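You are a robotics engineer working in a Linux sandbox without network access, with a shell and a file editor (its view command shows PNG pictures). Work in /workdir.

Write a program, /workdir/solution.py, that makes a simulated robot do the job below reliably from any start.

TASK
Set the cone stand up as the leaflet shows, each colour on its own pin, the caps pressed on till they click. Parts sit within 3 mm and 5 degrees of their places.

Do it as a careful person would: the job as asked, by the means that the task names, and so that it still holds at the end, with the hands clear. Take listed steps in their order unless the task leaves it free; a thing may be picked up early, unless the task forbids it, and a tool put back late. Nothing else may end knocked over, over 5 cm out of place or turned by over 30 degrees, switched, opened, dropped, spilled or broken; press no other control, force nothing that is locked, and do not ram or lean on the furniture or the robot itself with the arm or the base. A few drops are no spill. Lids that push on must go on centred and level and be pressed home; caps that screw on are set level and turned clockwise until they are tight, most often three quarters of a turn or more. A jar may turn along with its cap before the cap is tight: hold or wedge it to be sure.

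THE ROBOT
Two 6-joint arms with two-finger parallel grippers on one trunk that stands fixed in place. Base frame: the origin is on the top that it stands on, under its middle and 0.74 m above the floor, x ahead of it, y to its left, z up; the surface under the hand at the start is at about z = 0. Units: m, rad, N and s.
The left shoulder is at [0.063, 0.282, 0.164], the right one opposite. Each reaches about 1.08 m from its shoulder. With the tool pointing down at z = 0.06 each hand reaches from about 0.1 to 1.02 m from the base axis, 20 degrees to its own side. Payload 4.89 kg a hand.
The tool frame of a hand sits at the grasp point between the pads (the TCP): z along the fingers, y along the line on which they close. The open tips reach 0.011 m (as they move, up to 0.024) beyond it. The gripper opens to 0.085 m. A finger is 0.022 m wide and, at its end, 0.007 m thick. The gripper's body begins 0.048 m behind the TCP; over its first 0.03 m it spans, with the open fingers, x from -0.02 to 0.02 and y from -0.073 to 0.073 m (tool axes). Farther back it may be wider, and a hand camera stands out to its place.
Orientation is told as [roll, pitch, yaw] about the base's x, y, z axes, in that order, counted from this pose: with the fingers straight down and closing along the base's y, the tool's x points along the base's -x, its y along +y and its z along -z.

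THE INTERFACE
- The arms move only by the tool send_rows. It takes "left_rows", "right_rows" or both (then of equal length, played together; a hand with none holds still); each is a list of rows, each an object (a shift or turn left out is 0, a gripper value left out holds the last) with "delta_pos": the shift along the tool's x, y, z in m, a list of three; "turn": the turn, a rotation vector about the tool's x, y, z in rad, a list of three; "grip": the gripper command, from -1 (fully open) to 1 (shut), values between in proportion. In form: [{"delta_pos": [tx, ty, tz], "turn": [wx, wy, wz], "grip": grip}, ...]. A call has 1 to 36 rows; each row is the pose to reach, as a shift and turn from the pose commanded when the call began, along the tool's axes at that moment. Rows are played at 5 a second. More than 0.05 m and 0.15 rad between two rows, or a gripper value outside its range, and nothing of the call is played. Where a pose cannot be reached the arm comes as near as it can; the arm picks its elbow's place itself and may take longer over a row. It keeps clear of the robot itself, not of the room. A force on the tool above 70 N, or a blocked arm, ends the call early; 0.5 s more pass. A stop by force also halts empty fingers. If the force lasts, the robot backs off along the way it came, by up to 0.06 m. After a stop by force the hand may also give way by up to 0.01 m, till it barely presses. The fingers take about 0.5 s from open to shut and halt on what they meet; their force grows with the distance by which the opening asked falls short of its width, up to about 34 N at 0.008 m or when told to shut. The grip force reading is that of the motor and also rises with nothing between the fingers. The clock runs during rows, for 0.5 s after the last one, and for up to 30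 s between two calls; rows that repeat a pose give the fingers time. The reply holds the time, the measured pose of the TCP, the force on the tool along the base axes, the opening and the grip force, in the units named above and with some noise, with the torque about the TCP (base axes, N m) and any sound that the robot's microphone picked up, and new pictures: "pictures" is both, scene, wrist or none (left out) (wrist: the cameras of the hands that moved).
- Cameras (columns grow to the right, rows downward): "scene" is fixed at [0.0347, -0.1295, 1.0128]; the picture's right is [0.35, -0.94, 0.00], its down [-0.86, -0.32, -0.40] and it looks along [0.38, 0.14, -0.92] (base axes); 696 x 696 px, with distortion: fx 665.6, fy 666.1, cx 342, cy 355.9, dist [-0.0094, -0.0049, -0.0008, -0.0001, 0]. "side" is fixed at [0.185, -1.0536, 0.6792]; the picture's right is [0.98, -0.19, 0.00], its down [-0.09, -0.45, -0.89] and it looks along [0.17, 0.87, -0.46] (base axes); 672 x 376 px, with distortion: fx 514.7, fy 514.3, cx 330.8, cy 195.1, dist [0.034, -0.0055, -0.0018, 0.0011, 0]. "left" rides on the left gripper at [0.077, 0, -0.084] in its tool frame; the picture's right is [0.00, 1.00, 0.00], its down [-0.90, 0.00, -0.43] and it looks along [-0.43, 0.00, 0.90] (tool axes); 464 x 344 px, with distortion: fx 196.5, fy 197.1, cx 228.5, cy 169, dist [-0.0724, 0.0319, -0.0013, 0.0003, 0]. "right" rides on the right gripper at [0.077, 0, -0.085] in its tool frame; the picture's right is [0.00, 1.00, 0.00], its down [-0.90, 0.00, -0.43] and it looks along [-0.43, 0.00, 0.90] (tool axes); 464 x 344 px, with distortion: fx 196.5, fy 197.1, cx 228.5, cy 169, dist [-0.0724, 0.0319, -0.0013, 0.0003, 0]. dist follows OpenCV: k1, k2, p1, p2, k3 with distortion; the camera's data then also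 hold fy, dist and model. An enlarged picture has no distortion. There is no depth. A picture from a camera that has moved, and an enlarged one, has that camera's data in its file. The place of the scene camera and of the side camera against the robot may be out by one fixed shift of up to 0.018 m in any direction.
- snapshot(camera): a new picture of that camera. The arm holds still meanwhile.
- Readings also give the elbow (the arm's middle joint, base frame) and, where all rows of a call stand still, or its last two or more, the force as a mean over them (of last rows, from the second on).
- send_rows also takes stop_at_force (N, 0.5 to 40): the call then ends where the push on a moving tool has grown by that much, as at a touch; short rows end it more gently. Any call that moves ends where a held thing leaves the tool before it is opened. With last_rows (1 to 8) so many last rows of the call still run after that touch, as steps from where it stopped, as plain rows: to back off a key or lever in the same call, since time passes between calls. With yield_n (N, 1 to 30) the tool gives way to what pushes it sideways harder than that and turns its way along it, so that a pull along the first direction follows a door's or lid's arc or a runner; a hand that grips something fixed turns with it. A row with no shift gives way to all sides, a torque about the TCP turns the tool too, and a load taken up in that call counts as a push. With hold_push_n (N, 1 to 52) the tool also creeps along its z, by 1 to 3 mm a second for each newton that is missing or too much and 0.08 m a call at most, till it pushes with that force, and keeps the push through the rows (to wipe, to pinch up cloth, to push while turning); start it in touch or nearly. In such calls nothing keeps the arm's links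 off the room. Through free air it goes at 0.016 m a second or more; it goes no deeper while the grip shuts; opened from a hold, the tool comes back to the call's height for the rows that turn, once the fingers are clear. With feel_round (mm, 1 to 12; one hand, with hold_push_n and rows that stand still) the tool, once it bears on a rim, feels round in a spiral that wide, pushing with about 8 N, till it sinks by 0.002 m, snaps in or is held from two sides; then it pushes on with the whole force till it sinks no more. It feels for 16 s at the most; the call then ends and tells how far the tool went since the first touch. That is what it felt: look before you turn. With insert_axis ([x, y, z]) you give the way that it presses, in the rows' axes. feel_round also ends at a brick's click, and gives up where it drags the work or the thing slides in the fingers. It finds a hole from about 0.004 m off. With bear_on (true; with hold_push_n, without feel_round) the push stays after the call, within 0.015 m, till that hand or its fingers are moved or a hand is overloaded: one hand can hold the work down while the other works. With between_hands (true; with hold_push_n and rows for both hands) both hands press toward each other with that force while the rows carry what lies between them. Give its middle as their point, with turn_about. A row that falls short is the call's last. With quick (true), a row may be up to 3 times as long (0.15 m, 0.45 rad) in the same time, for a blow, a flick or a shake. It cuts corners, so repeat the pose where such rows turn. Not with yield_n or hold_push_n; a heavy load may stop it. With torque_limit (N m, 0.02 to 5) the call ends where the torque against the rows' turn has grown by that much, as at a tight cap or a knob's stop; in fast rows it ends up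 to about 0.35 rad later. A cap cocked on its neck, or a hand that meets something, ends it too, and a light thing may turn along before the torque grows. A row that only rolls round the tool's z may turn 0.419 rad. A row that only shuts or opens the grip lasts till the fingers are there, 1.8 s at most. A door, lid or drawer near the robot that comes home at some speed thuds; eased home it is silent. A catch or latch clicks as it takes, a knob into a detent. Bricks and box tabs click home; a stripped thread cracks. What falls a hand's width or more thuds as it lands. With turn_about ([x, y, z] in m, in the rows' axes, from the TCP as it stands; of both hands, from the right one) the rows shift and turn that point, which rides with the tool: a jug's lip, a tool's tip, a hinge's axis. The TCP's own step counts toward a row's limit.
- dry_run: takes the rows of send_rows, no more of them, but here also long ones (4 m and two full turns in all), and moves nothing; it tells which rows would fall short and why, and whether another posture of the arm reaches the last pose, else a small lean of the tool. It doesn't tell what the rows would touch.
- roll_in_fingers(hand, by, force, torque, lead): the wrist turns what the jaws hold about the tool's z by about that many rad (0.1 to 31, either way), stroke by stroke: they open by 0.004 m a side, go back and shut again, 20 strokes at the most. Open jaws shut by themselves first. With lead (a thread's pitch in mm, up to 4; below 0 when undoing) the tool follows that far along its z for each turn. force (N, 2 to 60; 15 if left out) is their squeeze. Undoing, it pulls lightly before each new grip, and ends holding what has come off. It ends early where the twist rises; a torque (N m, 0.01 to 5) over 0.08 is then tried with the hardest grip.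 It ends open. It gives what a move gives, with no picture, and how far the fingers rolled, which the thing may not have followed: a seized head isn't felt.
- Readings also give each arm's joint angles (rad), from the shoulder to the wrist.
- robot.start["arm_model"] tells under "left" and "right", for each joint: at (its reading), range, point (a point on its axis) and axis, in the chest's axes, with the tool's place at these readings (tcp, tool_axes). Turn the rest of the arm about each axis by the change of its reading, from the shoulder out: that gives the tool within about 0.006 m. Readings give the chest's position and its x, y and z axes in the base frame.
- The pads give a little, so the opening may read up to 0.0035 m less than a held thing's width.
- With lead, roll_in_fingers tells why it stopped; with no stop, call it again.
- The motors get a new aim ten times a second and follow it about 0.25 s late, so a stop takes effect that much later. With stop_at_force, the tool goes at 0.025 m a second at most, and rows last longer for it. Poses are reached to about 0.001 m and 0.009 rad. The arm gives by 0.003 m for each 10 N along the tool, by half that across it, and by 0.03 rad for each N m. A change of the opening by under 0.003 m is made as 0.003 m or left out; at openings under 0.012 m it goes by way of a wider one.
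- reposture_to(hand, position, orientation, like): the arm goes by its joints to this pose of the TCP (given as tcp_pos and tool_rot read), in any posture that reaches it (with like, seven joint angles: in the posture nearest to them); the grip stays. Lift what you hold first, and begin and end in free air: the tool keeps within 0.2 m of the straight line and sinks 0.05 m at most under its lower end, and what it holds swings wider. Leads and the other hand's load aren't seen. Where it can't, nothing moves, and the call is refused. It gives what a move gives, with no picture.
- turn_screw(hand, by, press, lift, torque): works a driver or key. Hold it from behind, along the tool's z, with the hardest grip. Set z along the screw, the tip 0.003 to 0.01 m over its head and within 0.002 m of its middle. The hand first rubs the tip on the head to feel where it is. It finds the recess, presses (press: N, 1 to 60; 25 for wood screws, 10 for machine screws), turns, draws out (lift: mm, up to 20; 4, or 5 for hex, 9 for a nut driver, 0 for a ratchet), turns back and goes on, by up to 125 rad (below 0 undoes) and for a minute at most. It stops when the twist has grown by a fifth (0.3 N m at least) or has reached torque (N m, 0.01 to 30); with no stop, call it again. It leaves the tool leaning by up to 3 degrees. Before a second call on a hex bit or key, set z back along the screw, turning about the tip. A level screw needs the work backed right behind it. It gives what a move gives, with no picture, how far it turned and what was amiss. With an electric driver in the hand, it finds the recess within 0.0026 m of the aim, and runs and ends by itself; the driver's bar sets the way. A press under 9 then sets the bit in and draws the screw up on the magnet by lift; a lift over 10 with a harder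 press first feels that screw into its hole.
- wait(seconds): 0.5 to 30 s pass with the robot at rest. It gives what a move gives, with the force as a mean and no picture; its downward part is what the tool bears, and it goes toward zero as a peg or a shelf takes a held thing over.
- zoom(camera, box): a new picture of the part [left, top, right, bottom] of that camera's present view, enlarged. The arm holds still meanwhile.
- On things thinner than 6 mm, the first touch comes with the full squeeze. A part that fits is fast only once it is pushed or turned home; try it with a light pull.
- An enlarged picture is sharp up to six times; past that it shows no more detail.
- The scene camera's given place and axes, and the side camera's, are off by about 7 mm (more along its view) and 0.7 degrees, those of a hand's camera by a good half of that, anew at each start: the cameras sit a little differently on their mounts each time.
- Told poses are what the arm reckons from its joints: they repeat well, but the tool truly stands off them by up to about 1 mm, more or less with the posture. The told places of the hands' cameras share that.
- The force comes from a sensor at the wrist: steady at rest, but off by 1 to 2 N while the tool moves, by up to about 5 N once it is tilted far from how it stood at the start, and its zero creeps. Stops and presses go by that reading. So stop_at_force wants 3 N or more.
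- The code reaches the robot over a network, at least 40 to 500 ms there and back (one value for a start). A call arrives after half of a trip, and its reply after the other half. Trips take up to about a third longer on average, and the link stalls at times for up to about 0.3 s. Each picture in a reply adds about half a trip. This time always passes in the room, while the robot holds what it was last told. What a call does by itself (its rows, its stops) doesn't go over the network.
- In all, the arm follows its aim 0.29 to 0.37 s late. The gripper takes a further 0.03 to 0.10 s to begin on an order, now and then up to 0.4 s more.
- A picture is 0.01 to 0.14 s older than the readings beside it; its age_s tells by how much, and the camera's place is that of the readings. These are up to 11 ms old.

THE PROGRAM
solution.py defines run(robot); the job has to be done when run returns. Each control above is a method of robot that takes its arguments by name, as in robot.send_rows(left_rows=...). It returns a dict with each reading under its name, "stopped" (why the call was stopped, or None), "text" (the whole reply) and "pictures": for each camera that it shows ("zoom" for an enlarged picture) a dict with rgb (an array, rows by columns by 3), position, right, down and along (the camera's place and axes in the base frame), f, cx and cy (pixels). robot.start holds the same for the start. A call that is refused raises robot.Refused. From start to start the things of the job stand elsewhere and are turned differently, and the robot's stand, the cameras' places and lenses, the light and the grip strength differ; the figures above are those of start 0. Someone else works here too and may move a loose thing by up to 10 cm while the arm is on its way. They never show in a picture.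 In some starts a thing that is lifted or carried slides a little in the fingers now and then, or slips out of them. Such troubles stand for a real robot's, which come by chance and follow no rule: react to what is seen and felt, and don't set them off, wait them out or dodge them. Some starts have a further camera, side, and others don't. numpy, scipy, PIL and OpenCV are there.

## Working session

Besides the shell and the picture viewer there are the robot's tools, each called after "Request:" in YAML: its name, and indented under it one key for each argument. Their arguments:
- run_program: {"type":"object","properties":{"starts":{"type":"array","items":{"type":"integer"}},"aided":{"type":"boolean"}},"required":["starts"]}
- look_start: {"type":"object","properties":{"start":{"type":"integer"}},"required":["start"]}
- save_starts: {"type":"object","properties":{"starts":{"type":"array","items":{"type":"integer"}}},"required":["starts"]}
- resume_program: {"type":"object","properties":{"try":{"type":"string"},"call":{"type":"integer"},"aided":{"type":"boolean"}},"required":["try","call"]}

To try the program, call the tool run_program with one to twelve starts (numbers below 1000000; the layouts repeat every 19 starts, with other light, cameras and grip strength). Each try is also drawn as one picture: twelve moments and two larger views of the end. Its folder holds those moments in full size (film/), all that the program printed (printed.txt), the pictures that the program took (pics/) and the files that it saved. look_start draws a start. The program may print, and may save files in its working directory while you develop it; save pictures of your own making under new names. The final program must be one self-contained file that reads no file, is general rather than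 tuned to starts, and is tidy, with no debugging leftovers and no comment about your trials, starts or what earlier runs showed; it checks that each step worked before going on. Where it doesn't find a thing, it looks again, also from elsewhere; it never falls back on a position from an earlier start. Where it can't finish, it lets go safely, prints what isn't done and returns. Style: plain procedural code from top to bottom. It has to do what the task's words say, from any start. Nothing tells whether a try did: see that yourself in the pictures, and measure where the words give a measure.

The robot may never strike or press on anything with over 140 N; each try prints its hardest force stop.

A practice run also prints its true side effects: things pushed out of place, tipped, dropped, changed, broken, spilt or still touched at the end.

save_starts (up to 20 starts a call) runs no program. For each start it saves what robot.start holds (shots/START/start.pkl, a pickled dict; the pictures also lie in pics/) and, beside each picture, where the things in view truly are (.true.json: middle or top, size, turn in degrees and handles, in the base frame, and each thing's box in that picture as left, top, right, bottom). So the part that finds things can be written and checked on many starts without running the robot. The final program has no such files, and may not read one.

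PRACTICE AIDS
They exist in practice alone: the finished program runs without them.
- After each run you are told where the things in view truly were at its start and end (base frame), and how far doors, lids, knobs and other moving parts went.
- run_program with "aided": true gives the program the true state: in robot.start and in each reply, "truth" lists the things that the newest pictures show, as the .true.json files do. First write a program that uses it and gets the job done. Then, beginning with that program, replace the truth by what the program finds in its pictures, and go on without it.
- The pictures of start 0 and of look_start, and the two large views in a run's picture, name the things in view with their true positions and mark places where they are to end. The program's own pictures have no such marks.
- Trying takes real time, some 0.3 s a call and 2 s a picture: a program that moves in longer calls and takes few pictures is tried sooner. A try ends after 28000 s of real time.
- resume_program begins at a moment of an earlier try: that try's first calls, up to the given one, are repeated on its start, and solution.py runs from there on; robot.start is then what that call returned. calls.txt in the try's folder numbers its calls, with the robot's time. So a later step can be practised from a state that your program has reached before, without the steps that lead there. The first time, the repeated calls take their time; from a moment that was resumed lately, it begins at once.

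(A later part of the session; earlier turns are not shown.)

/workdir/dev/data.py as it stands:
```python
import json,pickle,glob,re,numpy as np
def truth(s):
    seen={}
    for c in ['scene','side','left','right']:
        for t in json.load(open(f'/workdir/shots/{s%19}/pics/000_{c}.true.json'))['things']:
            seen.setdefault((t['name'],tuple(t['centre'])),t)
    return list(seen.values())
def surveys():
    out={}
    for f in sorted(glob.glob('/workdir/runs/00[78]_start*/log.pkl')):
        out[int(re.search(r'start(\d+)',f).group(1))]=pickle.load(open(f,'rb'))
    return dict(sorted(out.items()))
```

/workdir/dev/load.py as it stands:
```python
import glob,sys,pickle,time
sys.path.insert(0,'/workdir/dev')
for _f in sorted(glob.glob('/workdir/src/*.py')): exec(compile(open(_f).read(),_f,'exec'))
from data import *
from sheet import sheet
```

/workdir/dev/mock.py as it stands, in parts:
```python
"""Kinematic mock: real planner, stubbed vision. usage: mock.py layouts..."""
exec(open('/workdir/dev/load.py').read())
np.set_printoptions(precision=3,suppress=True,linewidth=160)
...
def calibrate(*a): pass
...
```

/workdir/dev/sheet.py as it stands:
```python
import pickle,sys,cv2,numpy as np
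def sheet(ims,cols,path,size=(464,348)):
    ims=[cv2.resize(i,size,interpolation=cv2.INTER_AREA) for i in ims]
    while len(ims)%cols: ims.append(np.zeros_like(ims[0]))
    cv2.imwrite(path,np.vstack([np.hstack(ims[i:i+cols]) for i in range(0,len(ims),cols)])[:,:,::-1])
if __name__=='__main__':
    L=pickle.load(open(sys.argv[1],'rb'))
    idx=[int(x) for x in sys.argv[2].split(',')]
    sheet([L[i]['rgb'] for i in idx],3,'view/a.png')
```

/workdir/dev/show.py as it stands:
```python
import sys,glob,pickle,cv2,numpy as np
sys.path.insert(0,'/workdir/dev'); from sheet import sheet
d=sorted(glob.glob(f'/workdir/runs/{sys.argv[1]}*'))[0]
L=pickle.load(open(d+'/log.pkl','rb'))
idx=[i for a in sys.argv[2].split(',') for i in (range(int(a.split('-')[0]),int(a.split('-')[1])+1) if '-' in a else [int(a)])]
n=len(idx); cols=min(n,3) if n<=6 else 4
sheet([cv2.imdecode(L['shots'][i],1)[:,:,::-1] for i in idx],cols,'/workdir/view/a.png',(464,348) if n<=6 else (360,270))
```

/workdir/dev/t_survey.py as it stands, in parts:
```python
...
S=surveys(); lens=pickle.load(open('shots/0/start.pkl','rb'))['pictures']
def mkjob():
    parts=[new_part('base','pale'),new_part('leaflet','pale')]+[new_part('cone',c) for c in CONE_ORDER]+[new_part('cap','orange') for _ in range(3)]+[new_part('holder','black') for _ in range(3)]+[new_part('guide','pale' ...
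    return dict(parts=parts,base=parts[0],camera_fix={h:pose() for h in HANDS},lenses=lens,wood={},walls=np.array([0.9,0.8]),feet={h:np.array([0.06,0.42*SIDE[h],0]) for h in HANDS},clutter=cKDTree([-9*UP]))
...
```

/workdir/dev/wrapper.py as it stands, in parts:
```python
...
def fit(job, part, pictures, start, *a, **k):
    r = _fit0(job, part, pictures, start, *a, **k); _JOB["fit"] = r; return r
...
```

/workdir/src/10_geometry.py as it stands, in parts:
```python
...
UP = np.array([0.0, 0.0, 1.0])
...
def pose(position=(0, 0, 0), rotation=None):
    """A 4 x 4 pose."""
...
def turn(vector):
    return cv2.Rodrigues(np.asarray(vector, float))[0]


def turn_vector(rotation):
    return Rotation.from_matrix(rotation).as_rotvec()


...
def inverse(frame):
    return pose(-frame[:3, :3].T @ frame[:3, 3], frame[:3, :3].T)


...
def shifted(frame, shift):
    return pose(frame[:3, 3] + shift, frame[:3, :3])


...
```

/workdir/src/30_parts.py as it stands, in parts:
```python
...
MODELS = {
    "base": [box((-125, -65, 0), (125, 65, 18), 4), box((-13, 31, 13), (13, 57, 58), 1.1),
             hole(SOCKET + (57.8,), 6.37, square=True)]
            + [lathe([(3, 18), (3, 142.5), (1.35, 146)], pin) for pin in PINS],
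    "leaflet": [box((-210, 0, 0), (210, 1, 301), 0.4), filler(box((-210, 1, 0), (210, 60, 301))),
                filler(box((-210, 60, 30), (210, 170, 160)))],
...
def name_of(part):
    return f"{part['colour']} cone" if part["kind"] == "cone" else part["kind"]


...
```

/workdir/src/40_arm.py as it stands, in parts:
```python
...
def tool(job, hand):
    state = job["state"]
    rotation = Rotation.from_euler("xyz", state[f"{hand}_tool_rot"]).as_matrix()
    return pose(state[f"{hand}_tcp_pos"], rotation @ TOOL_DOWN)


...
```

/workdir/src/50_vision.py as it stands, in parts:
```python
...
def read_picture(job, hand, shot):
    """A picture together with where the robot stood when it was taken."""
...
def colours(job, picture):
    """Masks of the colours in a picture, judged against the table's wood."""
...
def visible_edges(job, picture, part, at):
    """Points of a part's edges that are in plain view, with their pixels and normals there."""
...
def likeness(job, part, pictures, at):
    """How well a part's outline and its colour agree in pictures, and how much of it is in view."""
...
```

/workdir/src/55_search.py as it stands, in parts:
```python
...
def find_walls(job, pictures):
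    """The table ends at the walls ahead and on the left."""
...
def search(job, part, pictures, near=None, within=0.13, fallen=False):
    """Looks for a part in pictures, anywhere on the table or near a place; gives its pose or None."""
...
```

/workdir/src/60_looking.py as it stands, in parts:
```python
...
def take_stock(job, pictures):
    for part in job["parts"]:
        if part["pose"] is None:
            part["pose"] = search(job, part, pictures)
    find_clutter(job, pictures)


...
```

Request:
run_program:
  starts: [4]

```text
start 4: the program ran to its end; ended at 771 s after 408 calls; force stops 0; side effects: none; picture: runs/010_start4/film.png
truly, at the start (base frame, m): stand base middle [0.353, 0.06, 0.073], turned -90.0 degrees; cone holder middle [0.168, 0.313, 0.021], turned -170.0 degrees; red thread cone middle [0.13, -0.241, 0.057], turned -11.0 degrees; cone holder middle [0.108, -0.034, 0.021], turned -92.0 degrees; teal thread cone middle [0.328, -0.318, 0.057], turned -172.0 degrees; cone holder middle [0.554, 0.046, 0.021], turned 63.0 degrees; yellow thread cone middle [0.406, -0.178, 0.057], turned 143.0 degrees; square mast middle [0.198, 0.138, 0.006], turned 50.0 degrees; thread guide middle [0.342, 0.25, 0.022], turned 19.0 degrees; cone cap middle [0.219, -0.094, 0.007], turned -133.0 degrees; cone cap middle [0.323, -0.171, 0.007], turned 46.0 degrees; cone cap middle [0.482, 0.003, 0.007], turned -22.0 degrees; leaflet middle [0.585, 0.36, 0.133], turned -90.0 degrees; press spindle middle [0.348, -0.45, 0.069], turned -90.0 degrees; punch die middle [0.238, -0.405, 0.015], turned -90.0 degrees; cup die middle [0.238, -0.48, 0.01], turned -90.0 degrees
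truly, at the end (base frame, m): stand base middle [0.353, 0.06, 0.073], turned -90.0 degrees; cone holder middle [0.335, 0.142, 0.039], turned -76.0 degrees; red thread cone middle [0.334, 0.141, 0.079], turned -81.0 degrees; cone holder middle [0.334, 0.06, 0.039], turned 99.0 degrees; teal thread cone middle [0.335, 0.061, 0.079], turned -90.0 degrees; cone holder middle [0.335, -0.022, 0.039], turned 78.0 degrees; yellow thread cone middle [0.335, -0.021, 0.079], turned 121.0 degrees; square mast middle [0.198, 0.138, 0.006], turned 50.0 degrees; thread guide middle [0.342, 0.25, 0.022], turned 19.0 degrees; cone cap middle [0.335, 0.142, 0.142], turned -155.0 degrees; cone cap middle [0.184, -0.094, 0.007], turned -15.0 degrees; cone cap middle [0.335, 0.06, 0.142], turned -126.0 degrees; leaflet middle [0.585, 0.36, 0.133], turned -90.0 degrees; press spindle middle [0.348, -0.45, 0.069], turned -90.0 degrees
the cap is not where it was; trying again
the cap slipped out of the left hand; trying again
no hand can get at the cap; trying again
no hand can get at the cap; trying again
no hand can get at the cap; trying again
no hand can get at the cap; trying again
Not done: the cap could not be fitted
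```

```bash
cd /workdir && cut -c1-230 runs/010_start4/dev.log
```

```text
[6|9]   reply zoom None {'0.96 times; it has an f, cx and cy of its own': ''} None None None
[8|12]   reply zoom None {'0.96 times; it has an f, cx and cy of its own': ''} None None None
[10|16]   reply zoom None {'0.96 times; it has an f, cx and cy of its own': ''} None None None
[12|19]   reply zoom None {'0.96 times; it has an f, cx and cy of its own': ''} None None None
[15|25]   reply zoom None {'0.96 times; it has an f, cx and cy of its own': ''} None None None
[17|28]   reply zoom None {'0.96 times; it has an f, cx and cy of its own': ''} None None None
[19|31]   reply zoom None {'0.96 times; it has an f, cx and cy of its own': ''} None None None
[21|35]   reply zoom None {'0.96 times; it has an f, cx and cy of its own': ''} None None None
[22|38]   search #0 base (array([355.8,  59.3,  29. ]), 'up 1.00')
[22|38] calib 8 sup 0.90 [-0.2 -0.5 -5.9]mm [2.6 6.5 1.3]mrad [ 2.1 -0.3 -4.8]mm [-0.4 -5.3 -6.4]mrad [352.1  60.9  -0.9]
[22|38]   search #0 leaflet (array([590.9, 360. , 117.7]), 'up 0.86')
[22|38]   search #0 red cone (array([ 129.7, -240.2,   50.7]), 'up 1.00')
[22|38]   search #0 teal cone (array([ 327.1, -317.6,   50.6]), 'up 1.00')
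[22|38]   search #0 yellow cone (array([ 405.7, -177.9,   51.4]), 'up 1.00')
[22|38]   search #0 holder (array([168. , 313.7,  20. ]), 'up 1.00')
[22|38]   search #0 holder (array([107.9, -33.7,  19.6]), 'up 1.00')
[22|38]   search #0 holder (array([553.5,  46.4,  20.3]), 'up 1.00')
[22|38]   search #0 cap (array([218.8, -93.3,   6.3]), 'up 1.00')
[22|38]   search #0 cap (array([480.9,   3.8,   6.2]), 'up 1.00')
[22|38]   search #0 cap (array([ 322.2, -170.6,    6.1]), 'up 1.00')
[22|38]   search #0 mast (array([197.4, 138.6,   5.6]), 'up -0.00')
[22|38]   search #0 guide (array([341.7, 250.5,  15.5]), 'up 1.00')
[27|64]   reply zoom None {'1.80 times; it has an f, cx and cy of its own': ''} None None None
[30|69]   reply zoom None {'1.68 times; it has an f, cx and cy of its own': ''} None None None
[33|73]   reply zoom None {'2.51 times; it has an f, cx and cy of its own': ''} None None None
[36|78]   reply zoom None {'1.61 times; it has an f, cx and cy of its own': ''} None None None
[39|84]   reply zoom None {'2.19 times; it has an f, cx and cy of its own': ''} None None None
[39|84] calib 5 sup 0.95 [ 0.5 -1.7 -4.6]mm [1.9 4.6 2.2]mrad [ 2.1 -0.3 -4.8]mm [-0.4 -5.3 -6.4]mrad [353.1  61.   -1. ]
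[44|95]   reply zoom None {'1.78 times; it has an f, cx and cy of its own': ''} None None None
[47|100]   reply zoom None {'2.46 times; it has an f, cx and cy of its own': ''} None None None
[52|107]   reply zoom None {'1.85 times; it has an f, cx and cy of its own': ''} None None None
[55|112]   reply zoom None {'1.62 times; it has an f, cx and cy of its own': ''} None None None
[58|118]   reply zoom None {'2.52 times; it has an f, cx and cy of its own': ''} None None None
[58|118] calib 5 sup 0.91 [ 0.5 -1.7 -4.6]mm [1.9 4.6 2.2]mrad [ 1.8 -0.3 -4.5]mm [ 1.2 -3.3 -6.2]mrad [351.8  61.9  -0.9]
[58|118] FILL holder black [-82. -18.] real 47s
[58|118]   plans [168.  313.7  20. ] [('0.51', 'left', 35), ('0.51', 'left', 35), ('0.54', 'left', 35), ('0.63', 'left', 25)]
[64|130]   reply zoom None {'4.76 times; it has an f, cx and cy of its own': ''} None None None
[64|130]   measure #0 holder True sup 0.85 like 0.96 [ 1.   0.1 -0. ]mm [ 0.5  0.  -1.9]mrad 
[67|135]   reply zoom None {'3.86 times; it has an f, cx and cy of its own': ''} None None None
[67|135]   measure #1 holder True sup 0.90 like 0.96 [-0.2  0.1  0. ]mm [0.6 0.3 2.7]mrad 
[72|144]   reply zoom None {'3.92 times; it has an f, cx and cy of its own': ''} None None None
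[72|144]   measure #2 holder True sup 0.91 like 0.92 [0.3 0.1 0.4]mm [-0.3  1.5  0. ]mrad 
[82|160]   reply zoom None {'2.01 times; it has an f, cx and cy of its own': ''} None None None
[83|160]   reply zoom None {'5.20 times; it has an f, cx and cy of its own': ''} None None None
[83|160]   measure #3 base True sup 0.96 like 0.92 [ 0.9 -0.5 -0.3]mm [-0.3 -0.1 -3. ]mrad 
[84|160]   reply zoom None {'3.92 times; it has an f, cx and cy of its own': ''} None None None
[84|160]   measure #5 holder False sup 0.49 like 0.22 [ 0.6  1.2 -1.1]mm [12.1  1.5 -0.1]mrad 
[90|174]   down 9.0 stop=False F=[0.1, -2.5, -1.1] on base [-81.1 -18.1 141. ]
[92|184]   down 117.0 stop=False F=[-3.6, -6.1, 0.9] on base [-81.  -18.4  23.4]
[93|184]   reply send_rows stopped in row 6 (left hand): the force on the tool changed by as much as was asked; the commanded pose now lies on the row's line, as far along as the tool got {'stopped in row 6 (left hand)': "the forc
[93|186]   down 17.4 stop=True F=[-1.9, -2.6, 0.4] on base [-80.9 -18.5  20.1]
[96|190]   reply zoom None {'5.95 times; it has an f, cx and cy of its own': ''} None None None
[96|190]   measure #6 holder False sup 0.75 like 0.00 [0.6 0.8 0.5]mm [10.7 45.5 -0.1]mrad on base [-82.8 -17.4  18.5]
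[96|190] FILL holder black [  0. -18.] real 71s
[96|190]   plans [107.9 -33.7  19.6] [('0.75', 'left', 35), ('0.78', 'left', 35), ('0.79', 'right', 35), ('0.80', 'left', 25)]
[104|202]   reply zoom None {'4.76 times; it has an f, cx and cy of its own': ''} None None None
[104|202]   measure #7 holder True sup 0.89 like 0.95 [ 0.3  0.6 -0.1]mm [ 0.8 -0.1 -0.9]mrad 
[107|207]   reply zoom None {'3.82 times; it has an f, cx and cy of its own': ''} None None None
[107|207]   measure #8 holder True sup 0.73 like 0.95 [ 0.1  0.  -0. ]mm [0.3 0.2 4.5]mrad 
[112|216]   reply zoom None {'3.92 times; it has an f, cx and cy of its own': ''} None None None
[112|216]   measure #9 holder False sup 0.50 like 0.91 [-0.4  1.5 -0.1]mm [16.   2.2  0.1]mrad 
[123|237]   reply zoom None {'2.21 times; it has an f, cx and cy of its own': ''} None None None
[124|237]   reply zoom None {'5.26 times; it has an f, cx and cy of its own': ''} None None None
[124|237]   measure #10 base True sup 0.93 like 0.91 [ 0.1 -0.6  0.4]mm [0.7 0.2 0.8]mrad 
[125|237]   reply zoom None {'3.92 times; it has an f, cx and cy of its own': ''} None None None
[125|237]   measure #12 holder True sup 0.84 like 0.62 [-0.   0.4  0.1]mm [-4.2  2.3 -0. ]mrad 
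[131|250]   down 9.0 stop=False F=[-1.1, -1.1, 0.4] on base [ -0.2 -18.5 141. ]
[133|261]   down 117.0 stop=False F=[-1.5, -0.2, 0.9] on base [ -0.  -18.4  23.6]
[134|261]   reply send_rows stopped in row 9 (left hand): the force on the tool changed by as much as was asked; the commanded pose now lies on the row's line, as far along as the tool got {'stopped in row 9 (left hand)': "the for
[134|263]   down 17.6 stop=True F=[-0.5, -1.1, 0.3] on base [  0.1 -18.4  19.3]
[137|267]   reply zoom None {'5.95 times; it has an f, cx and cy of its own': ''} None None None
[137|267]   measure #13 holder False sup 0.76 like 0.00 [-0.5  0.5  0.4]mm [ 45.3 -27.2   0.2]mrad on base [ -0.5 -18.5  18.4]
[137|267] FILL holder black [ 82. -18.] real 97s
[137|267]   plans [553.5  46.4  20.3] [('0.55', 'left', 35), ('0.56', 'left', 35), ('0.57', 'left', 35), ('0.68', 'left', 25)]
[143|277]   reply zoom None {'4.76 times; it has an f, cx and cy of its own': ''} None None None
[143|277]   measure #14 holder True sup 0.91 like 0.96 [ 0.3 -0.3 -0.6]mm [ 0.4  0.  -2.7]mrad 
[146|282]   reply zoom None {'3.86 times; it has an f, cx and cy of its own': ''} None None None
[146|282]   measure #15 holder True sup 0.90 like 0.95 [-0.3 -0.  -0.2]mm [ 0.2  0.  -0.5]mrad 
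[151|292]   reply zoom None {'3.92 times; it has an f, cx and cy of its own': ''} None None None
[151|292]   measure #16 holder True sup 0.82 like 0.93 [-0.2  0.3 -0.4]mm [ 0.3 -0.4 -0. ]mrad 
[163|308]   reply zoom None {'1.64 times; it has an f, cx and cy of its own': ''} None None None
[164|308]   reply zoom None {'5.26 times; it has an f, cx and cy of its own': ''} None None None
[164|308]   measure #17 base True sup 0.95 like 0.92 [ 0.1 -0.1 -0.1]mm [ 0.7  0.2 -0.7]mrad 
[165|308]   reply zoom None {'3.95 times; it has an f, cx and cy of its own': ''} None None None
[165|308]   measure #19 holder True sup 0.91 like 0.76 [ 0.6  0.2 -0.3]mm [ 0.2  0.3 -0. ]mrad 
[171|321]   down 9.0 stop=False F=[-0.2, -0.4, -0.9] on base [ 81.1 -18.2 141.8]
[173|332]   down 117.8 stop=False F=[4.2, -1.9, 0.3] on base [ 81.7 -18.1  24.8]
[174|332]   reply send_rows stopped in row 12 (left hand): the force on the tool changed by as much as was asked; the commanded pose now lies on the row's line, as far along as the tool got {'stopped in row 12 (left hand)': "the f
[174|335]   down 18.8 stop=True F=[0.8, -0.8, -0.1] on base [ 81.7 -17.9  17.4]
[177|339]   reply zoom None {'5.92 times; it has an f, cx and cy of its own': ''} None None None
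[177|339]   measure #20 holder False sup 0.72 like 0.00 [-0.   0.2  0.2]mm [43.3 -1.  -0.4]mrad on base [ 81.8 -18.   18.2]
[177|339] FILL cone red [-82. -18.] real 122s
[177|339]   plans [ 129.7 -240.2   50.7] [('0.54', 'right', 0), ('0.55', 'right', 20), ('0.55', 'right', 20), ('0.56', 'right', 20)]
[183|352]   reply zoom None {'3.55 times; it has an f, cx and cy of its own': ''} None None None
[183|352]   measure #21 red cone True sup 0.84 like 0.75 [-0.8  1.   0.1]mm [  1.2  -0.1 -23.9]mrad 
[186|358]   reply zoom None {'2.63 times; it has an f, cx and cy of its own': ''} None None None
[186|358]   measure #22 red cone True sup 0.84 like 0.80 [ 0.2  0.1 -0.2]mm [  0.7  -0.1 -14.4]mrad 
[191|367]   reply zoom None {'2.20 times; it has an f, cx and cy of its own': ''} None None None
[191|367]   measure #23 red cone True sup 0.82 like 0.85 [-0.4  0.1  0.2]mm [-6.3  0.7 -0. ]mrad 
[203|387]   reply zoom None {'2.00 times; it has an f, cx and cy of its own': ''} None None None
[204|387]   reply zoom None {'5.91 times; it has an f, cx and cy of its own': ''} None None None
[204|387]   measure #24 base True sup 0.96 like 0.96 [-1.2  1.2  0.1]mm [-0.3  0.6  2.7]mrad 
[205|387]   reply zoom None {'2.20 times; it has an f, cx and cy of its own': ''} None None None
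[205|387]   measure #26 red cone True sup 0.89 like 0.86 [-1.4  0.7 -0.5]mm [ 6.8 -2.  -0. ]mrad 
[211|400]   down 9.0 stop=False F=[-0.5, 0.0, -0.9] on base [-82.  -18.8 141.1]
[213|410]   down 113.1 stop=False F=[-0.2, 0.0, -0.6] on base [-81.5 -18.8  27.3]
[214|410]   reply send_rows stopped in row 12 (right hand): the force on the tool changed by as much as was asked; the commanded pose now lies on the row's line, as far along as the tool got {'stopped in row 12 (right hand)': "the
[214|413]   down 17.3 stop=True F=[-0.5, 0.0, 0.6] on base [-81.8 -18.8  22. ]
[217|417]   reply zoom None {'5.10 times; it has an f, cx and cy of its own': ''} None None None
[217|417]   measure #27 red cone True sup 0.92 like 0.59 [-0.9  0.1  0.1]mm [ 5.  -1.7 -0.1]mrad on base [-82.1 -18.9  22.1]
[217|417] FILL cone teal [  0. -18.] real 147s
[217|417]   plans [ 327.1 -317.6   50.6] [('1.13', 'right', 0), ('1.13', 'right', 0), ('1.13', 'right', 0), ('1.35', 'right', 20)]
[221|425]   reply zoom None {'3.58 times; it has an f, cx and cy of its own': ''} None None None
[221|425]   measure #28 teal cone True sup 0.86 like 0.84 [-0.5  0.7 -0.1]mm [ 0.1 -0.3  1. ]mrad 
[224|430]   reply zoom None {'2.63 times; it has an f, cx and cy of its own': ''} None None None
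[224|430]   measure #29 teal cone True sup 0.88 like 0.88 [ 0.1 -0.1 -0. ]mm [ 0.  -0.2  0.3]mrad 
[229|440]   reply zoom None {'2.20 times; it has an f, cx and cy of its own': ''} None None None
[229|440]   measure #30 teal cone True sup 0.91 like 0.92 [0.4 0.2 0.4]mm [-4.7 -3.6  0. ]mrad 
[239|456]   reply zoom None {'1.74 times; it has an f, cx and cy of its own': ''} None None None
[240|456]   reply zoom None {'5.98 times; it has an f, cx and cy of its own': ''} None None None
[240|456]   measure #31 base True sup 0.96 like 0.94 [-0.4 -0.2  0. ]mm [-1.  -1.   1.4]mrad 
[241|456]   reply zoom None {'2.20 times; it has an f, cx and cy of its own': ''} None None None
[241|456]   measure #33 teal cone False sup 0.25 like 0.44 [ 0.9 -0.2  0.1]mm [-3.3  0.4  0. ]mrad 
[247|469]   down 9.0 stop=False F=[-0.4, 0.3, -0.6] on base [  0.2 -18.1 141.2]
[249|475]   reply send_rows stopped in row 14 (right hand): the force on the tool changed by as much as was asked; the commanded pose now lies on the row's line, as far along as the tool got {'stopped in row 14 (right hand)': "the
[249|479]   down 113.2 stop=True F=[-0.9, -0.1, 1.3] on base [  0.3 -18.1  33. ]
[252|483]   reply zoom None {'5.34 times; it has an f, cx and cy of its own': ''} None None None
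[252|483]   measure #34 teal cone False sup 0.92 like 0.00 [0.1 1.2 0.6]mm [ 4.5 -1.5 -0. ]mrad on base [ -1.2 -17.9  22.6]
[252|483] FILL cone yellow [ 82. -18.] real 167s
[252|483]   plans [ 405.7 -177.9   51.4] [('0.39', 'left', 0), ('0.40', 'left', 0), ('0.40', 'left', 0), ('0.58', 'left', 19)]
[258|496]   reply zoom None {'3.55 times; it has an f, cx and cy of its own': ''} None None None
[258|496]   measure #35 yellow cone True sup 0.84 like 0.69 [-0.1  0.5 -0.5]mm [-0.1 -0.6 24.9]mrad 
[261|502]   reply zoom None {'2.63 times; it has an f, cx and cy of its own': ''} None None None
[261|502]   measure #36 yellow cone True sup 0.91 like 0.75 [ 0.  -0.3 -0.6]mm [ -0.6   0.  -11. ]mrad 
[266|512]   reply zoom None {'2.16 times; it has an f, cx and cy of its own': ''} None None None
[266|512]   measure #37 yellow cone True sup 0.90 like 0.86 [ 0.5 -0.2 -0.6]mm [-1.9 -4.7  0. ]mrad 
[276|525]   reply zoom None {'1.97 times; it has an f, cx and cy of its own': ''} None None None
[277|525]   reply zoom None {'5.99 times; it has an f, cx and cy of its own': ''} None None None
[277|525]   measure #38 base True sup 0.91 like 0.95 [ 1.7 -0.8 -0.2]mm [ 0.3  0.7 -2.6]mrad 
[278|525]   reply zoom None {'2.18 times; it has an f, cx and cy of its own': ''} None None None
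[278|525]   measure #40 yellow cone True sup 0.93 like 0.86 [-0.4 -0.1  0.1]mm [ 1.2 -0.1  0. ]mrad 
[284|538]   down 9.0 stop=False F=[0.2, 0.0, -1.1] on base [ 81.9 -17.8 140.8]
[286|548]   down 112.8 stop=False F=[0.5, -0.4, -1.2] on base [ 81.8 -17.7  28.6]
[287|548]   reply send_rows stopped in row 12 (left hand): the force on the tool changed by as much as was asked; the commanded pose now lies on the row's line, as far along as the tool got {'stopped in row 12 (left hand)': "the f
[287|552]   down 18.6 stop=True F=[0.0, -0.8, -0.6] on base [ 81.8 -17.3  22.3]
[290|555]   reply zoom None {'5.16 times; it has an f, cx and cy of its own': ''} None None None
[290|555]   measure #41 yellow cone True sup 0.96 like 0.58 [ 1.   0.4 -0.3]mm [-4.9 -3.5  0. ]mrad on base [ 81.6 -17.   21.7]
[290|555] FILL cap orange [-82. -18.] real 189s
[290|555]   plans [218.8 -93.3   6.3] [('0.84', 'left', 0), ('0.87', 'left', 0), ('0.87', 'left', 0), ('0.87', 'right', 0)]
[295|564]   reply zoom None {'5.24 times; it has an f, cx and cy of its own': ''} None None None
[295|564]   measure #42 cap True sup 0.98 like 0.96 [-0.2  0.7 -0.4]mm [ 0.1 -0.  -0.1]mrad 
[298|570]   reply zoom None {'4.18 times; it has an f, cx and cy of its own': ''} None None None
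[298|570]   measure #43 cap True sup 0.96 like 0.96 [0.2 0.  0. ]mm [ 0.1 -0.1 -0.4]mrad 
[303|579]   reply zoom None {'4.71 times; it has an f, cx and cy of its own': ''} None None None
[303|579]   measure #44 cap True sup 0.94 like 0.97 [ 0.5  0.8 -0.1]mm [ 1.9 -1.5 -0. ]mrad 
[313|594]   reply zoom None {'1.59 times; it has an f, cx and cy of its own': ''} None None None
[314|594]   reply zoom None {'4.64 times; it has an f, cx and cy of its own': ''} None None None
[314|594]   measure #45 base True sup 0.92 like 0.91 [-0.1  0.4  0.5]mm [ 0.3 -0.7 -1.8]mrad 
[315|594]   reply zoom None {'4.71 times; it has an f, cx and cy of its own': ''} None None None
[315|594]   measure #47 cap True sup 0.93 like 0.90 [-0.4  0.3  0.1]mm [ 1.4 -1.9 -0. ]mrad 
[321|608]   down 9.0 stop=False F=[0.5, 0.2, -0.6] on base [-81.5 -17.7 140.9]
[321|608]   down -1.1 stop=False F=[0.5, 0.2, -0.6] on base [-81.5 -17.7 140.9]
[322|608]   reply send_rows None {'heard': 'snap'} [0.5, 0.1, 18.7] [0.3349, 0.1419, 0.1564] 0.0312
[322|613]   down 16.9 stop=False F=[0.5, 0.1, 18.7] on base [-81.2 -17.3 131.2]
[325|616]   reply zoom None {'4.68 times; it has an f, cx and cy of its own': ''} None None None
[325|616]   measure #48 cap False sup 0.96 like 0.33 [ 0.  -0.2 -0.8]mm [-0.9 -0.5  0. ]mrad on base [-81.8 -18.  135.2]
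[325|616] FILL cap orange [  0. -18.] real 211s
[325|616]   plans [480.9   3.8   6.2] [('0.87', 'right', 0), ('0.87', 'left', 0), ('0.87', 'left', 0), ('0.88', 'right', 0)]
[334|634]   reply zoom None {'5.24 times; it has an f, cx and cy of its own': ''} None None None
[334|634]   measure #49 cap True sup 0.96 like 0.95 [-0.8  1.4 -0.2]mm [-0.  -0.  -0.1]mrad 
[337|640]   reply zoom None {'4.22 times; it has an f, cx and cy of its own': ''} None None None
[337|640]   measure #50 cap True sup 0.94 like 0.94 [-0.  -0.4 -0. ]mm [-0.1 -0.1 -0.2]mrad 
[342|649]   reply zoom None {'4.71 times; it has an f, cx and cy of its own': ''} None None None
[342|649]   measure #51 cap True sup 0.93 like 0.87 [-0.3  1.5  0.1]mm [ 4.  -2.9 -0. ]mrad 
[348|661]   reply zoom None {'1.31 times; it has an f, cx and cy of its own': ''} None None None
[349|661]   reply zoom None {'4.59 times; it has an f, cx and cy of its own': ''} None None None
[349|661]   measure #52 base True sup 0.91 like 0.92 [-1.3  0.3 -0.3]mm [-0.4 -1.1  4.6]mrad 
[350|661]   reply zoom None {'4.66 times; it has an f, cx and cy of its own': ''} None None None
[350|661]   measure #54 cap True sup 0.88 like 0.76 [-2.6  0.5  0.1]mm [ 2.3  6.  -0. ]mrad 
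[356|674]   down 9.0 stop=False F=[-0.7, 0.0, 0.3] on base [ -0.2 -18.  141.3]
[356|674]   down -0.7 stop=False F=[-0.7, 0.0, 0.3] on base [ -0.2 -18.  141.3]
[357|674]   reply send_rows None {'heard': 'snap'} [-4.8, -0.7, 21.8] [0.3346, 0.0615, 0.1569] 0.032
[357|680]   down 17.3 stop=False F=[-4.8, -0.7, 21.8] on base [ -0.5 -18.1 132.6]
[360|684]   reply zoom None {'4.64 times; it has an f, cx and cy of its own': ''} None None None
[360|684]   measure #55 cap False sup 0.87 like 0.00 [ 0.3  0.4 -0.3]mm [-3.3  3.1  0. ]mrad on base [ -0.4 -17.7 135.7]
[360|684] FILL cap orange [ 82. -18.] real 233s
[360|684]   plans [ 322.2 -170.6    6.1] [('0.82', 'left', 0), ('0.82', 'left', 0), ('0.83', 'left', 0), ('1.14', 'left', 20)]
[368|700]   reply zoom None {'5.24 times; it has an f, cx and cy of its own': ''} None None None
[368|700]   measure #56 cap False sup 1.00 like 0.32 [ 0.3  0.2 -0.5]mm [ 0.  -0.1 -0.6]mrad 
[369|702] SETBACK in pick the cap is not where it was
[375|709]   reply zoom None {'0.96 times; it has an f, cx and cy of its own': ''} None None None
[378|714]   reply zoom None {'0.96 times; it has an f, cx and cy of its own': ''} None None None
[378|714]   search #57 cap (array([ 321.6, -170.6,    6.7]), 'up 1.00')
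[378|714]   plans [ 321.6 -170.6    6.7] [('0.82', 'left', 0), ('0.82', 'left', 0), ('0.84', 'left', 0), ('1.15', 'left', 20)]
[383|723]   reply zoom None {'5.24 times; it has an f, cx and cy of its own': ''} None None None
[383|723]   measure #59 cap True sup 0.99 like 0.94 [ 0.7  0.3 -0.9]mm [ 0.2  0.  -0. ]mrad 
[386|729]   reply zoom None {'4.18 times; it has an f, cx and cy of its own': ''} None None None
[386|729]   measure #60 cap True sup 0.97 like 0.91 [ 0.2 -0.2 -0.1]mm [-0.  -0.1 -0.2]mrad 
[391|738]   reply zoom None {'4.66 times; it has an f, cx and cy of its own': ''} None None None
[391|738]   measure #61 cap True sup 0.97 like 0.97 [-0.1  0.7  0.2]mm [-13.2  13.   -0. ]mrad 
[394|742]   reply send_rows stopped in row 9 (left hand): the held thing left the tool; the commanded pose is now the measured one {'heard': 'thud', 'stopped in row 9 (left hand)': 'the held thing left the tool; the commanded pose
[394|745] SETBACK in play the cap slipped out of the left hand
[399|753]   reply zoom None {'0.96 times; it has an f, cx and cy of its own': ''} None None None
[404|762]   reply zoom None {'0.96 times; it has an f, cx and cy of its own': ''} None None None
[404|762]   search #62 cap (array([184. , -92.7,   6.7]), 'up -1.00')
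[404|762]   plans [184.  -92.7   6.7] []
[404|762] SETBACK in pick no hand can get at the cap
[404|762]   plans [184.  -92.7   6.7] []
[404|762] SETBACK in pick no hand can get at the cap
[404|762]   plans [184.  -92.7   6.7] []
[404|762] SETBACK in pick no hand can get at the cap
[404|762]   plans [184.  -92.7   6.7] []
[404|762] SETBACK in pick no hand can get at the cap
[404|762] SETBACK in fill the cap could not be fitted
[408|771] END real 259s
```

```bash
cd /workdir && python3 dev/show.py 010 2,5,6,9,26,33,34,48,55,56,59,61
```

```text
(no output)
```

View /workdir/view/a.png

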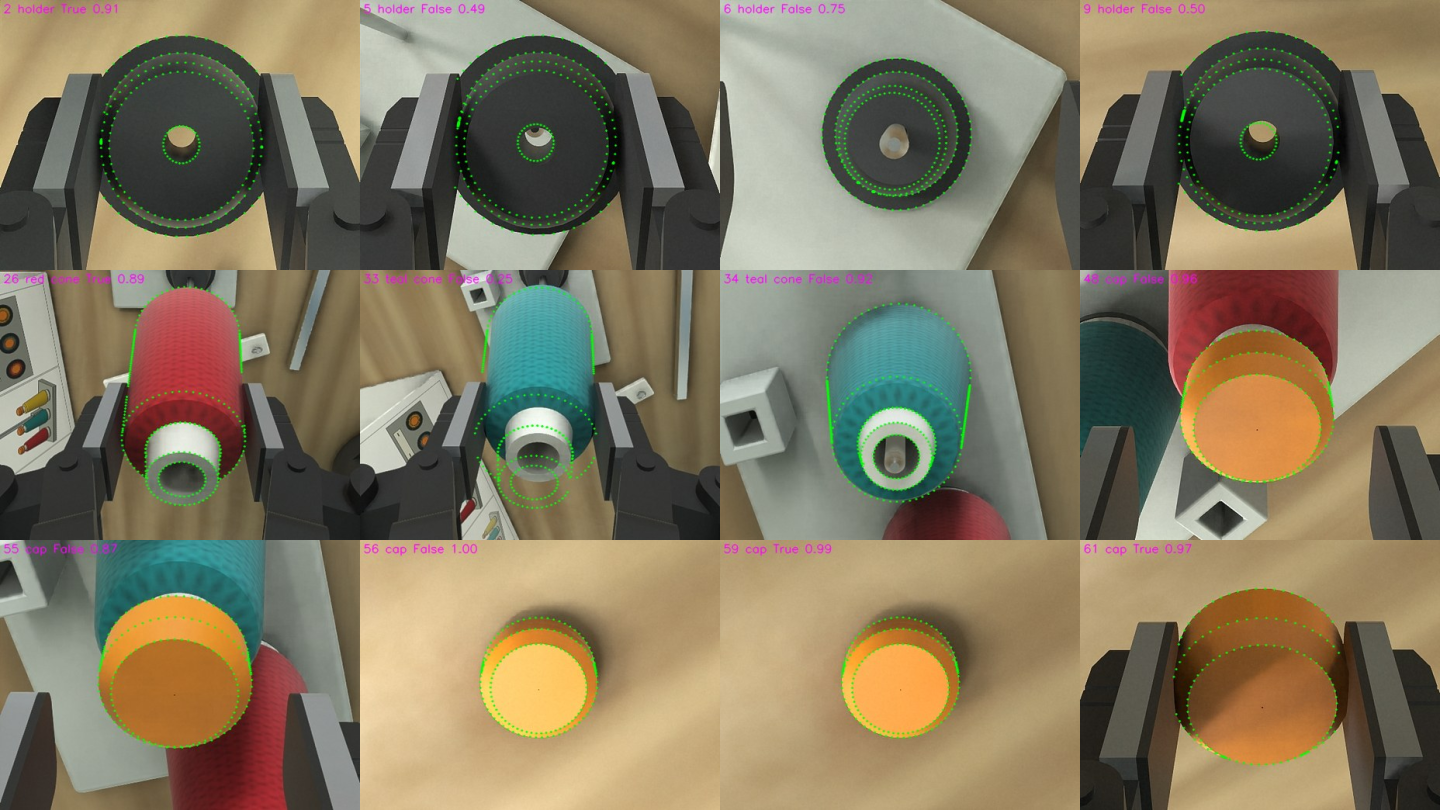

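```bash
cd /workdir && cat > dev/t_col.py <<'E'
exec(open('/workdir/dev/t_survey.py').read().split("if __name__")[0])
out=[]
for s in [int(a) for a in sys.argv[1:]]:
    job=mkjob(); pics=[]
    for z in S[s][0][1:]:
        job['state']=z['reading']; pics.append(read_picture(job,z['cam'],z))
    find_walls(job,pics); job['base']['pose']=search(job,job['base'],pics); calibrate(job,pics); take_stock(job,pics)
    print(s,[(name_of(p),None if p['pose'] is None else round(likeness(job,p,pics,p['pose'])[0],2)) for p in job['parts']])
    for p in (pics[0],pics[4]):
        m=colours(job,p); im=p['rgb'].astype(np.uint8).copy(); out.append(im)
        im=np.zeros_like(im)
        for k,c in dict(wood=(120,90,50),pale=(255,255,255),black=(0,0,255),orange=(255,128,0),red=(255,0,0),teal=(0,200,200),yellow=(255,255,0)).items(): im[m[k]]=c
        out.append(im)
sheet(out,4,'view/a.png',(464,348))
E
python3 dev/t_col.py 19 36
```

```text
19 [('base', np.float64(0.9)), ('leaflet', np.float64(0.84)), ('red cone', np.float64(0.64)), ('teal cone', np.float64(0.81)), ('yellow cone', None), ('cap', np.float64(0.81)), ('cap', np.float64(0.78)), ('cap', np.float64(0.73)), ('holder', np.float64(0.68)), ('holder', np.float64(0.67)), ('holder', np.float64(0.65)), ('guide', np.float64(0.76)), ('mast', np.float64(0.76))]
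36 [('base', np.float64(0.94)), ('leaflet', np.float64(0.86)), ('red cone', np.float64(0.6)), ('teal cone', None), ('yellow cone', np.float64(0.65)), ('cap', np.float64(0.82)), ('cap', np.float64(0.83)), ('cap', np.float64(0.82)), ('holder', np.float64(0.7)), ('holder', np.float64(0.65)), ('holder', np.float64(0.64)), ('guide', np.float64(0.89)), ('mast', np.float64(0.75))]
```

View /workdir/view/a.png

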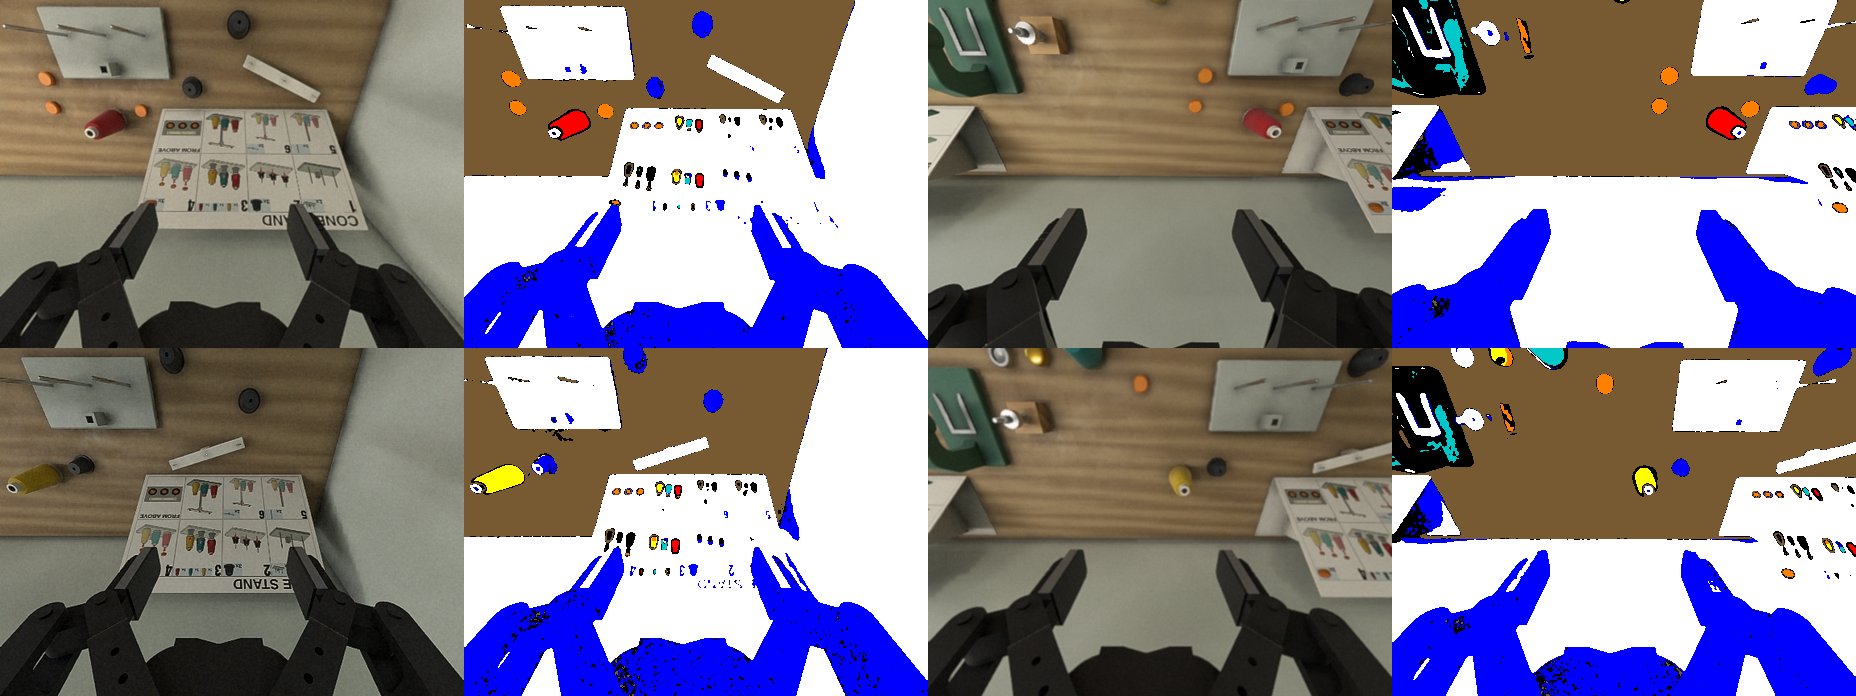

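```bash
cd /workdir && cat > dev/cases.py <<'E'
exec(open('/workdir/dev/load.py').read())
import zlib
np.set_printoptions(precision=1,suppress=True,linewidth=170)
_L={}
def runlog(run):
    if run not in _L: _L[run]=pickle.load(open(sorted(glob.glob(f'/workdir/runs/{run}*'))[0]+'/log.pkl','rb'))
    return _L[run]
def unpack(blob):
    job,part,pics,a=pickle.loads(zlib.decompress(blob))
    for p in job['parts']: p['model']=MODELS[p['kind']]
    for p in pics:
        p['rgb']=p['rgb'].astype(np.float32); p['smooth']=cv2.GaussianBlur(22*np.sqrt(p['rgb']+10),(0,0),0.8)
    return job,part,pics,a
def case(run,n):
    return unpack([c for c in runlog(run)['cases'] if c[1]==n][-1][2])
def draw(job,part,pic,at,text='',scale=1):
    im=np.ascontiguousarray(cv2.resize(pic['rgb'].clip(0,255).astype(np.uint8),None,fx=scale,fy=scale,interpolation=cv2.INTER_CUBIC))
    if at is not None:
        for u in visible_edges(job,pic,part,at)[1]: cv2.circle(im,(int(((u[0]+.5)*scale-.5)*8),int(((u[1]+.5)*scale-.5)*8)),6,(0,255,0),-1,cv2.LINE_AA,3)
    cv2.putText(im,text,(4,16),0,0.5,(255,0,255),1,cv2.LINE_AA); return im
def diff(a,b,axes=np.eye(3)): return f"{axes.T@(b[:3,3]-a[:3,3])*1e3}mm {axes.T@turn_vector(b[:3,:3]@a[:3,:3].T)*1e3}mrad"
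E
cat > /tmp/t.py <<'E'
exec(open('/workdir/dev/cases.py').read())
out=[]
for n in (2,5,9,12,16,19,33,54):
    job,part,pics,a=case('010',n); T=tool(job,part['hand']); ax=T[:3,:3]
    F=block_diag(ax*(0.005,0.001,0.005),ax*(0.03,0.1,0.03))
    res=[]
    for dz,ry in itertools.product((0,-0.004,-0.008),(0,0.1,-0.1)):
        st=T@pose((0,0,0.012))@pose(rotation=turn((0,ry,0)))@pose((0,0,-0.012))@inverse(T)@shifted(part['pose'],dz*UP)
        res.append(fit(job,part,pics,st,F,0.003))
    res.sort(key=lambda r:-r[1])
    print(n,[round(r[1],2) for r in res],diff(part['pose'],res[0][0],ax),'world',diff(part['pose'],res[0][0]))
    if n in(5,9,33): out+=[draw(job,part,pics[0],res[0][0],str(n))]
sheet(out,3,'view/a.png')
E
python3 /tmp/t.py
```

```text
2 [0.91, 0.91, 0.91, 0.91, 0.51, 0.5, 0.48, 0.45, 0.4] [ 0.2  0.3 -0.4]mm [1.2 0.3 0.9]mrad world [0.3 0.1 0.4]mm [-0.4  1.5  0. ]mrad
5 [0.56, 0.56, 0.53, 0.5, 0.5, 0.48, 0.47, 0.42, 0.26] [-2.3  0.8  1.2]mm [-20.8 -20.5 -15.1]mrad world [ 0.7  1.3 -2.4]mm [32.6 -4.6  0.5]mrad
9 [0.89, 0.89, 0.64, 0.58, 0.55, 0.54, 0.47, 0.47, 0.38] [0.4 1.6 0.5]mm [-3.8 -1.1 -2.7]mrad world [-0.4  1.6 -0.2]mm [ 4.3 -2.   0. ]mrad
12 [0.84, 0.84, 0.83, 0.67, 0.67, 0.55, 0.5, 0.47, 0.43] [ 0.  -0.4 -0.1]mm [-3.5 -2.5 -2.5]mrad world [-0.   0.4  0.1]mm [-4.4  2.5  0.1]mrad
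16 [0.82, 0.81, 0.81, 0.81, 0.81, 0.58, 0.53, 0.49, 0.48] [-0.1 -0.3  0.5]mm [-0.1  0.7 -0.1]mrad world [-0.2  0.3 -0.4]mm [ 0.5 -0.5  0. ]mrad
19 [0.92, 0.92, 0.91, 0.74, 0.68, 0.59, 0.58, 0.58, 0.49] [0.1 0.6 0.4]mm [0.2 0.2 0.2]mrad world [ 0.6  0.2 -0.3]mm [ 0.3  0.2 -0. ]mrad
33 [0.91, 0.91, 0.91, 0.91, 0.55, 0.55, 0.54, 0.5, 0.5] [-1.6  0.1 10.6]mm [-0. -0. -0.]mrad world [  0.4   1.5 -10.6]mm [0. 0. 0.]mrad
54 [0.88, 0.88, 0.88, 0.88, 0.33, 0.33, 0.32, 0.31, 0.22] [ 0.3  2.7 -0.1]mm [-8.3 -0.  -3.4]mrad world [-2.7  0.4  0.1]mm [2.1 8.  3.4]mrad
```

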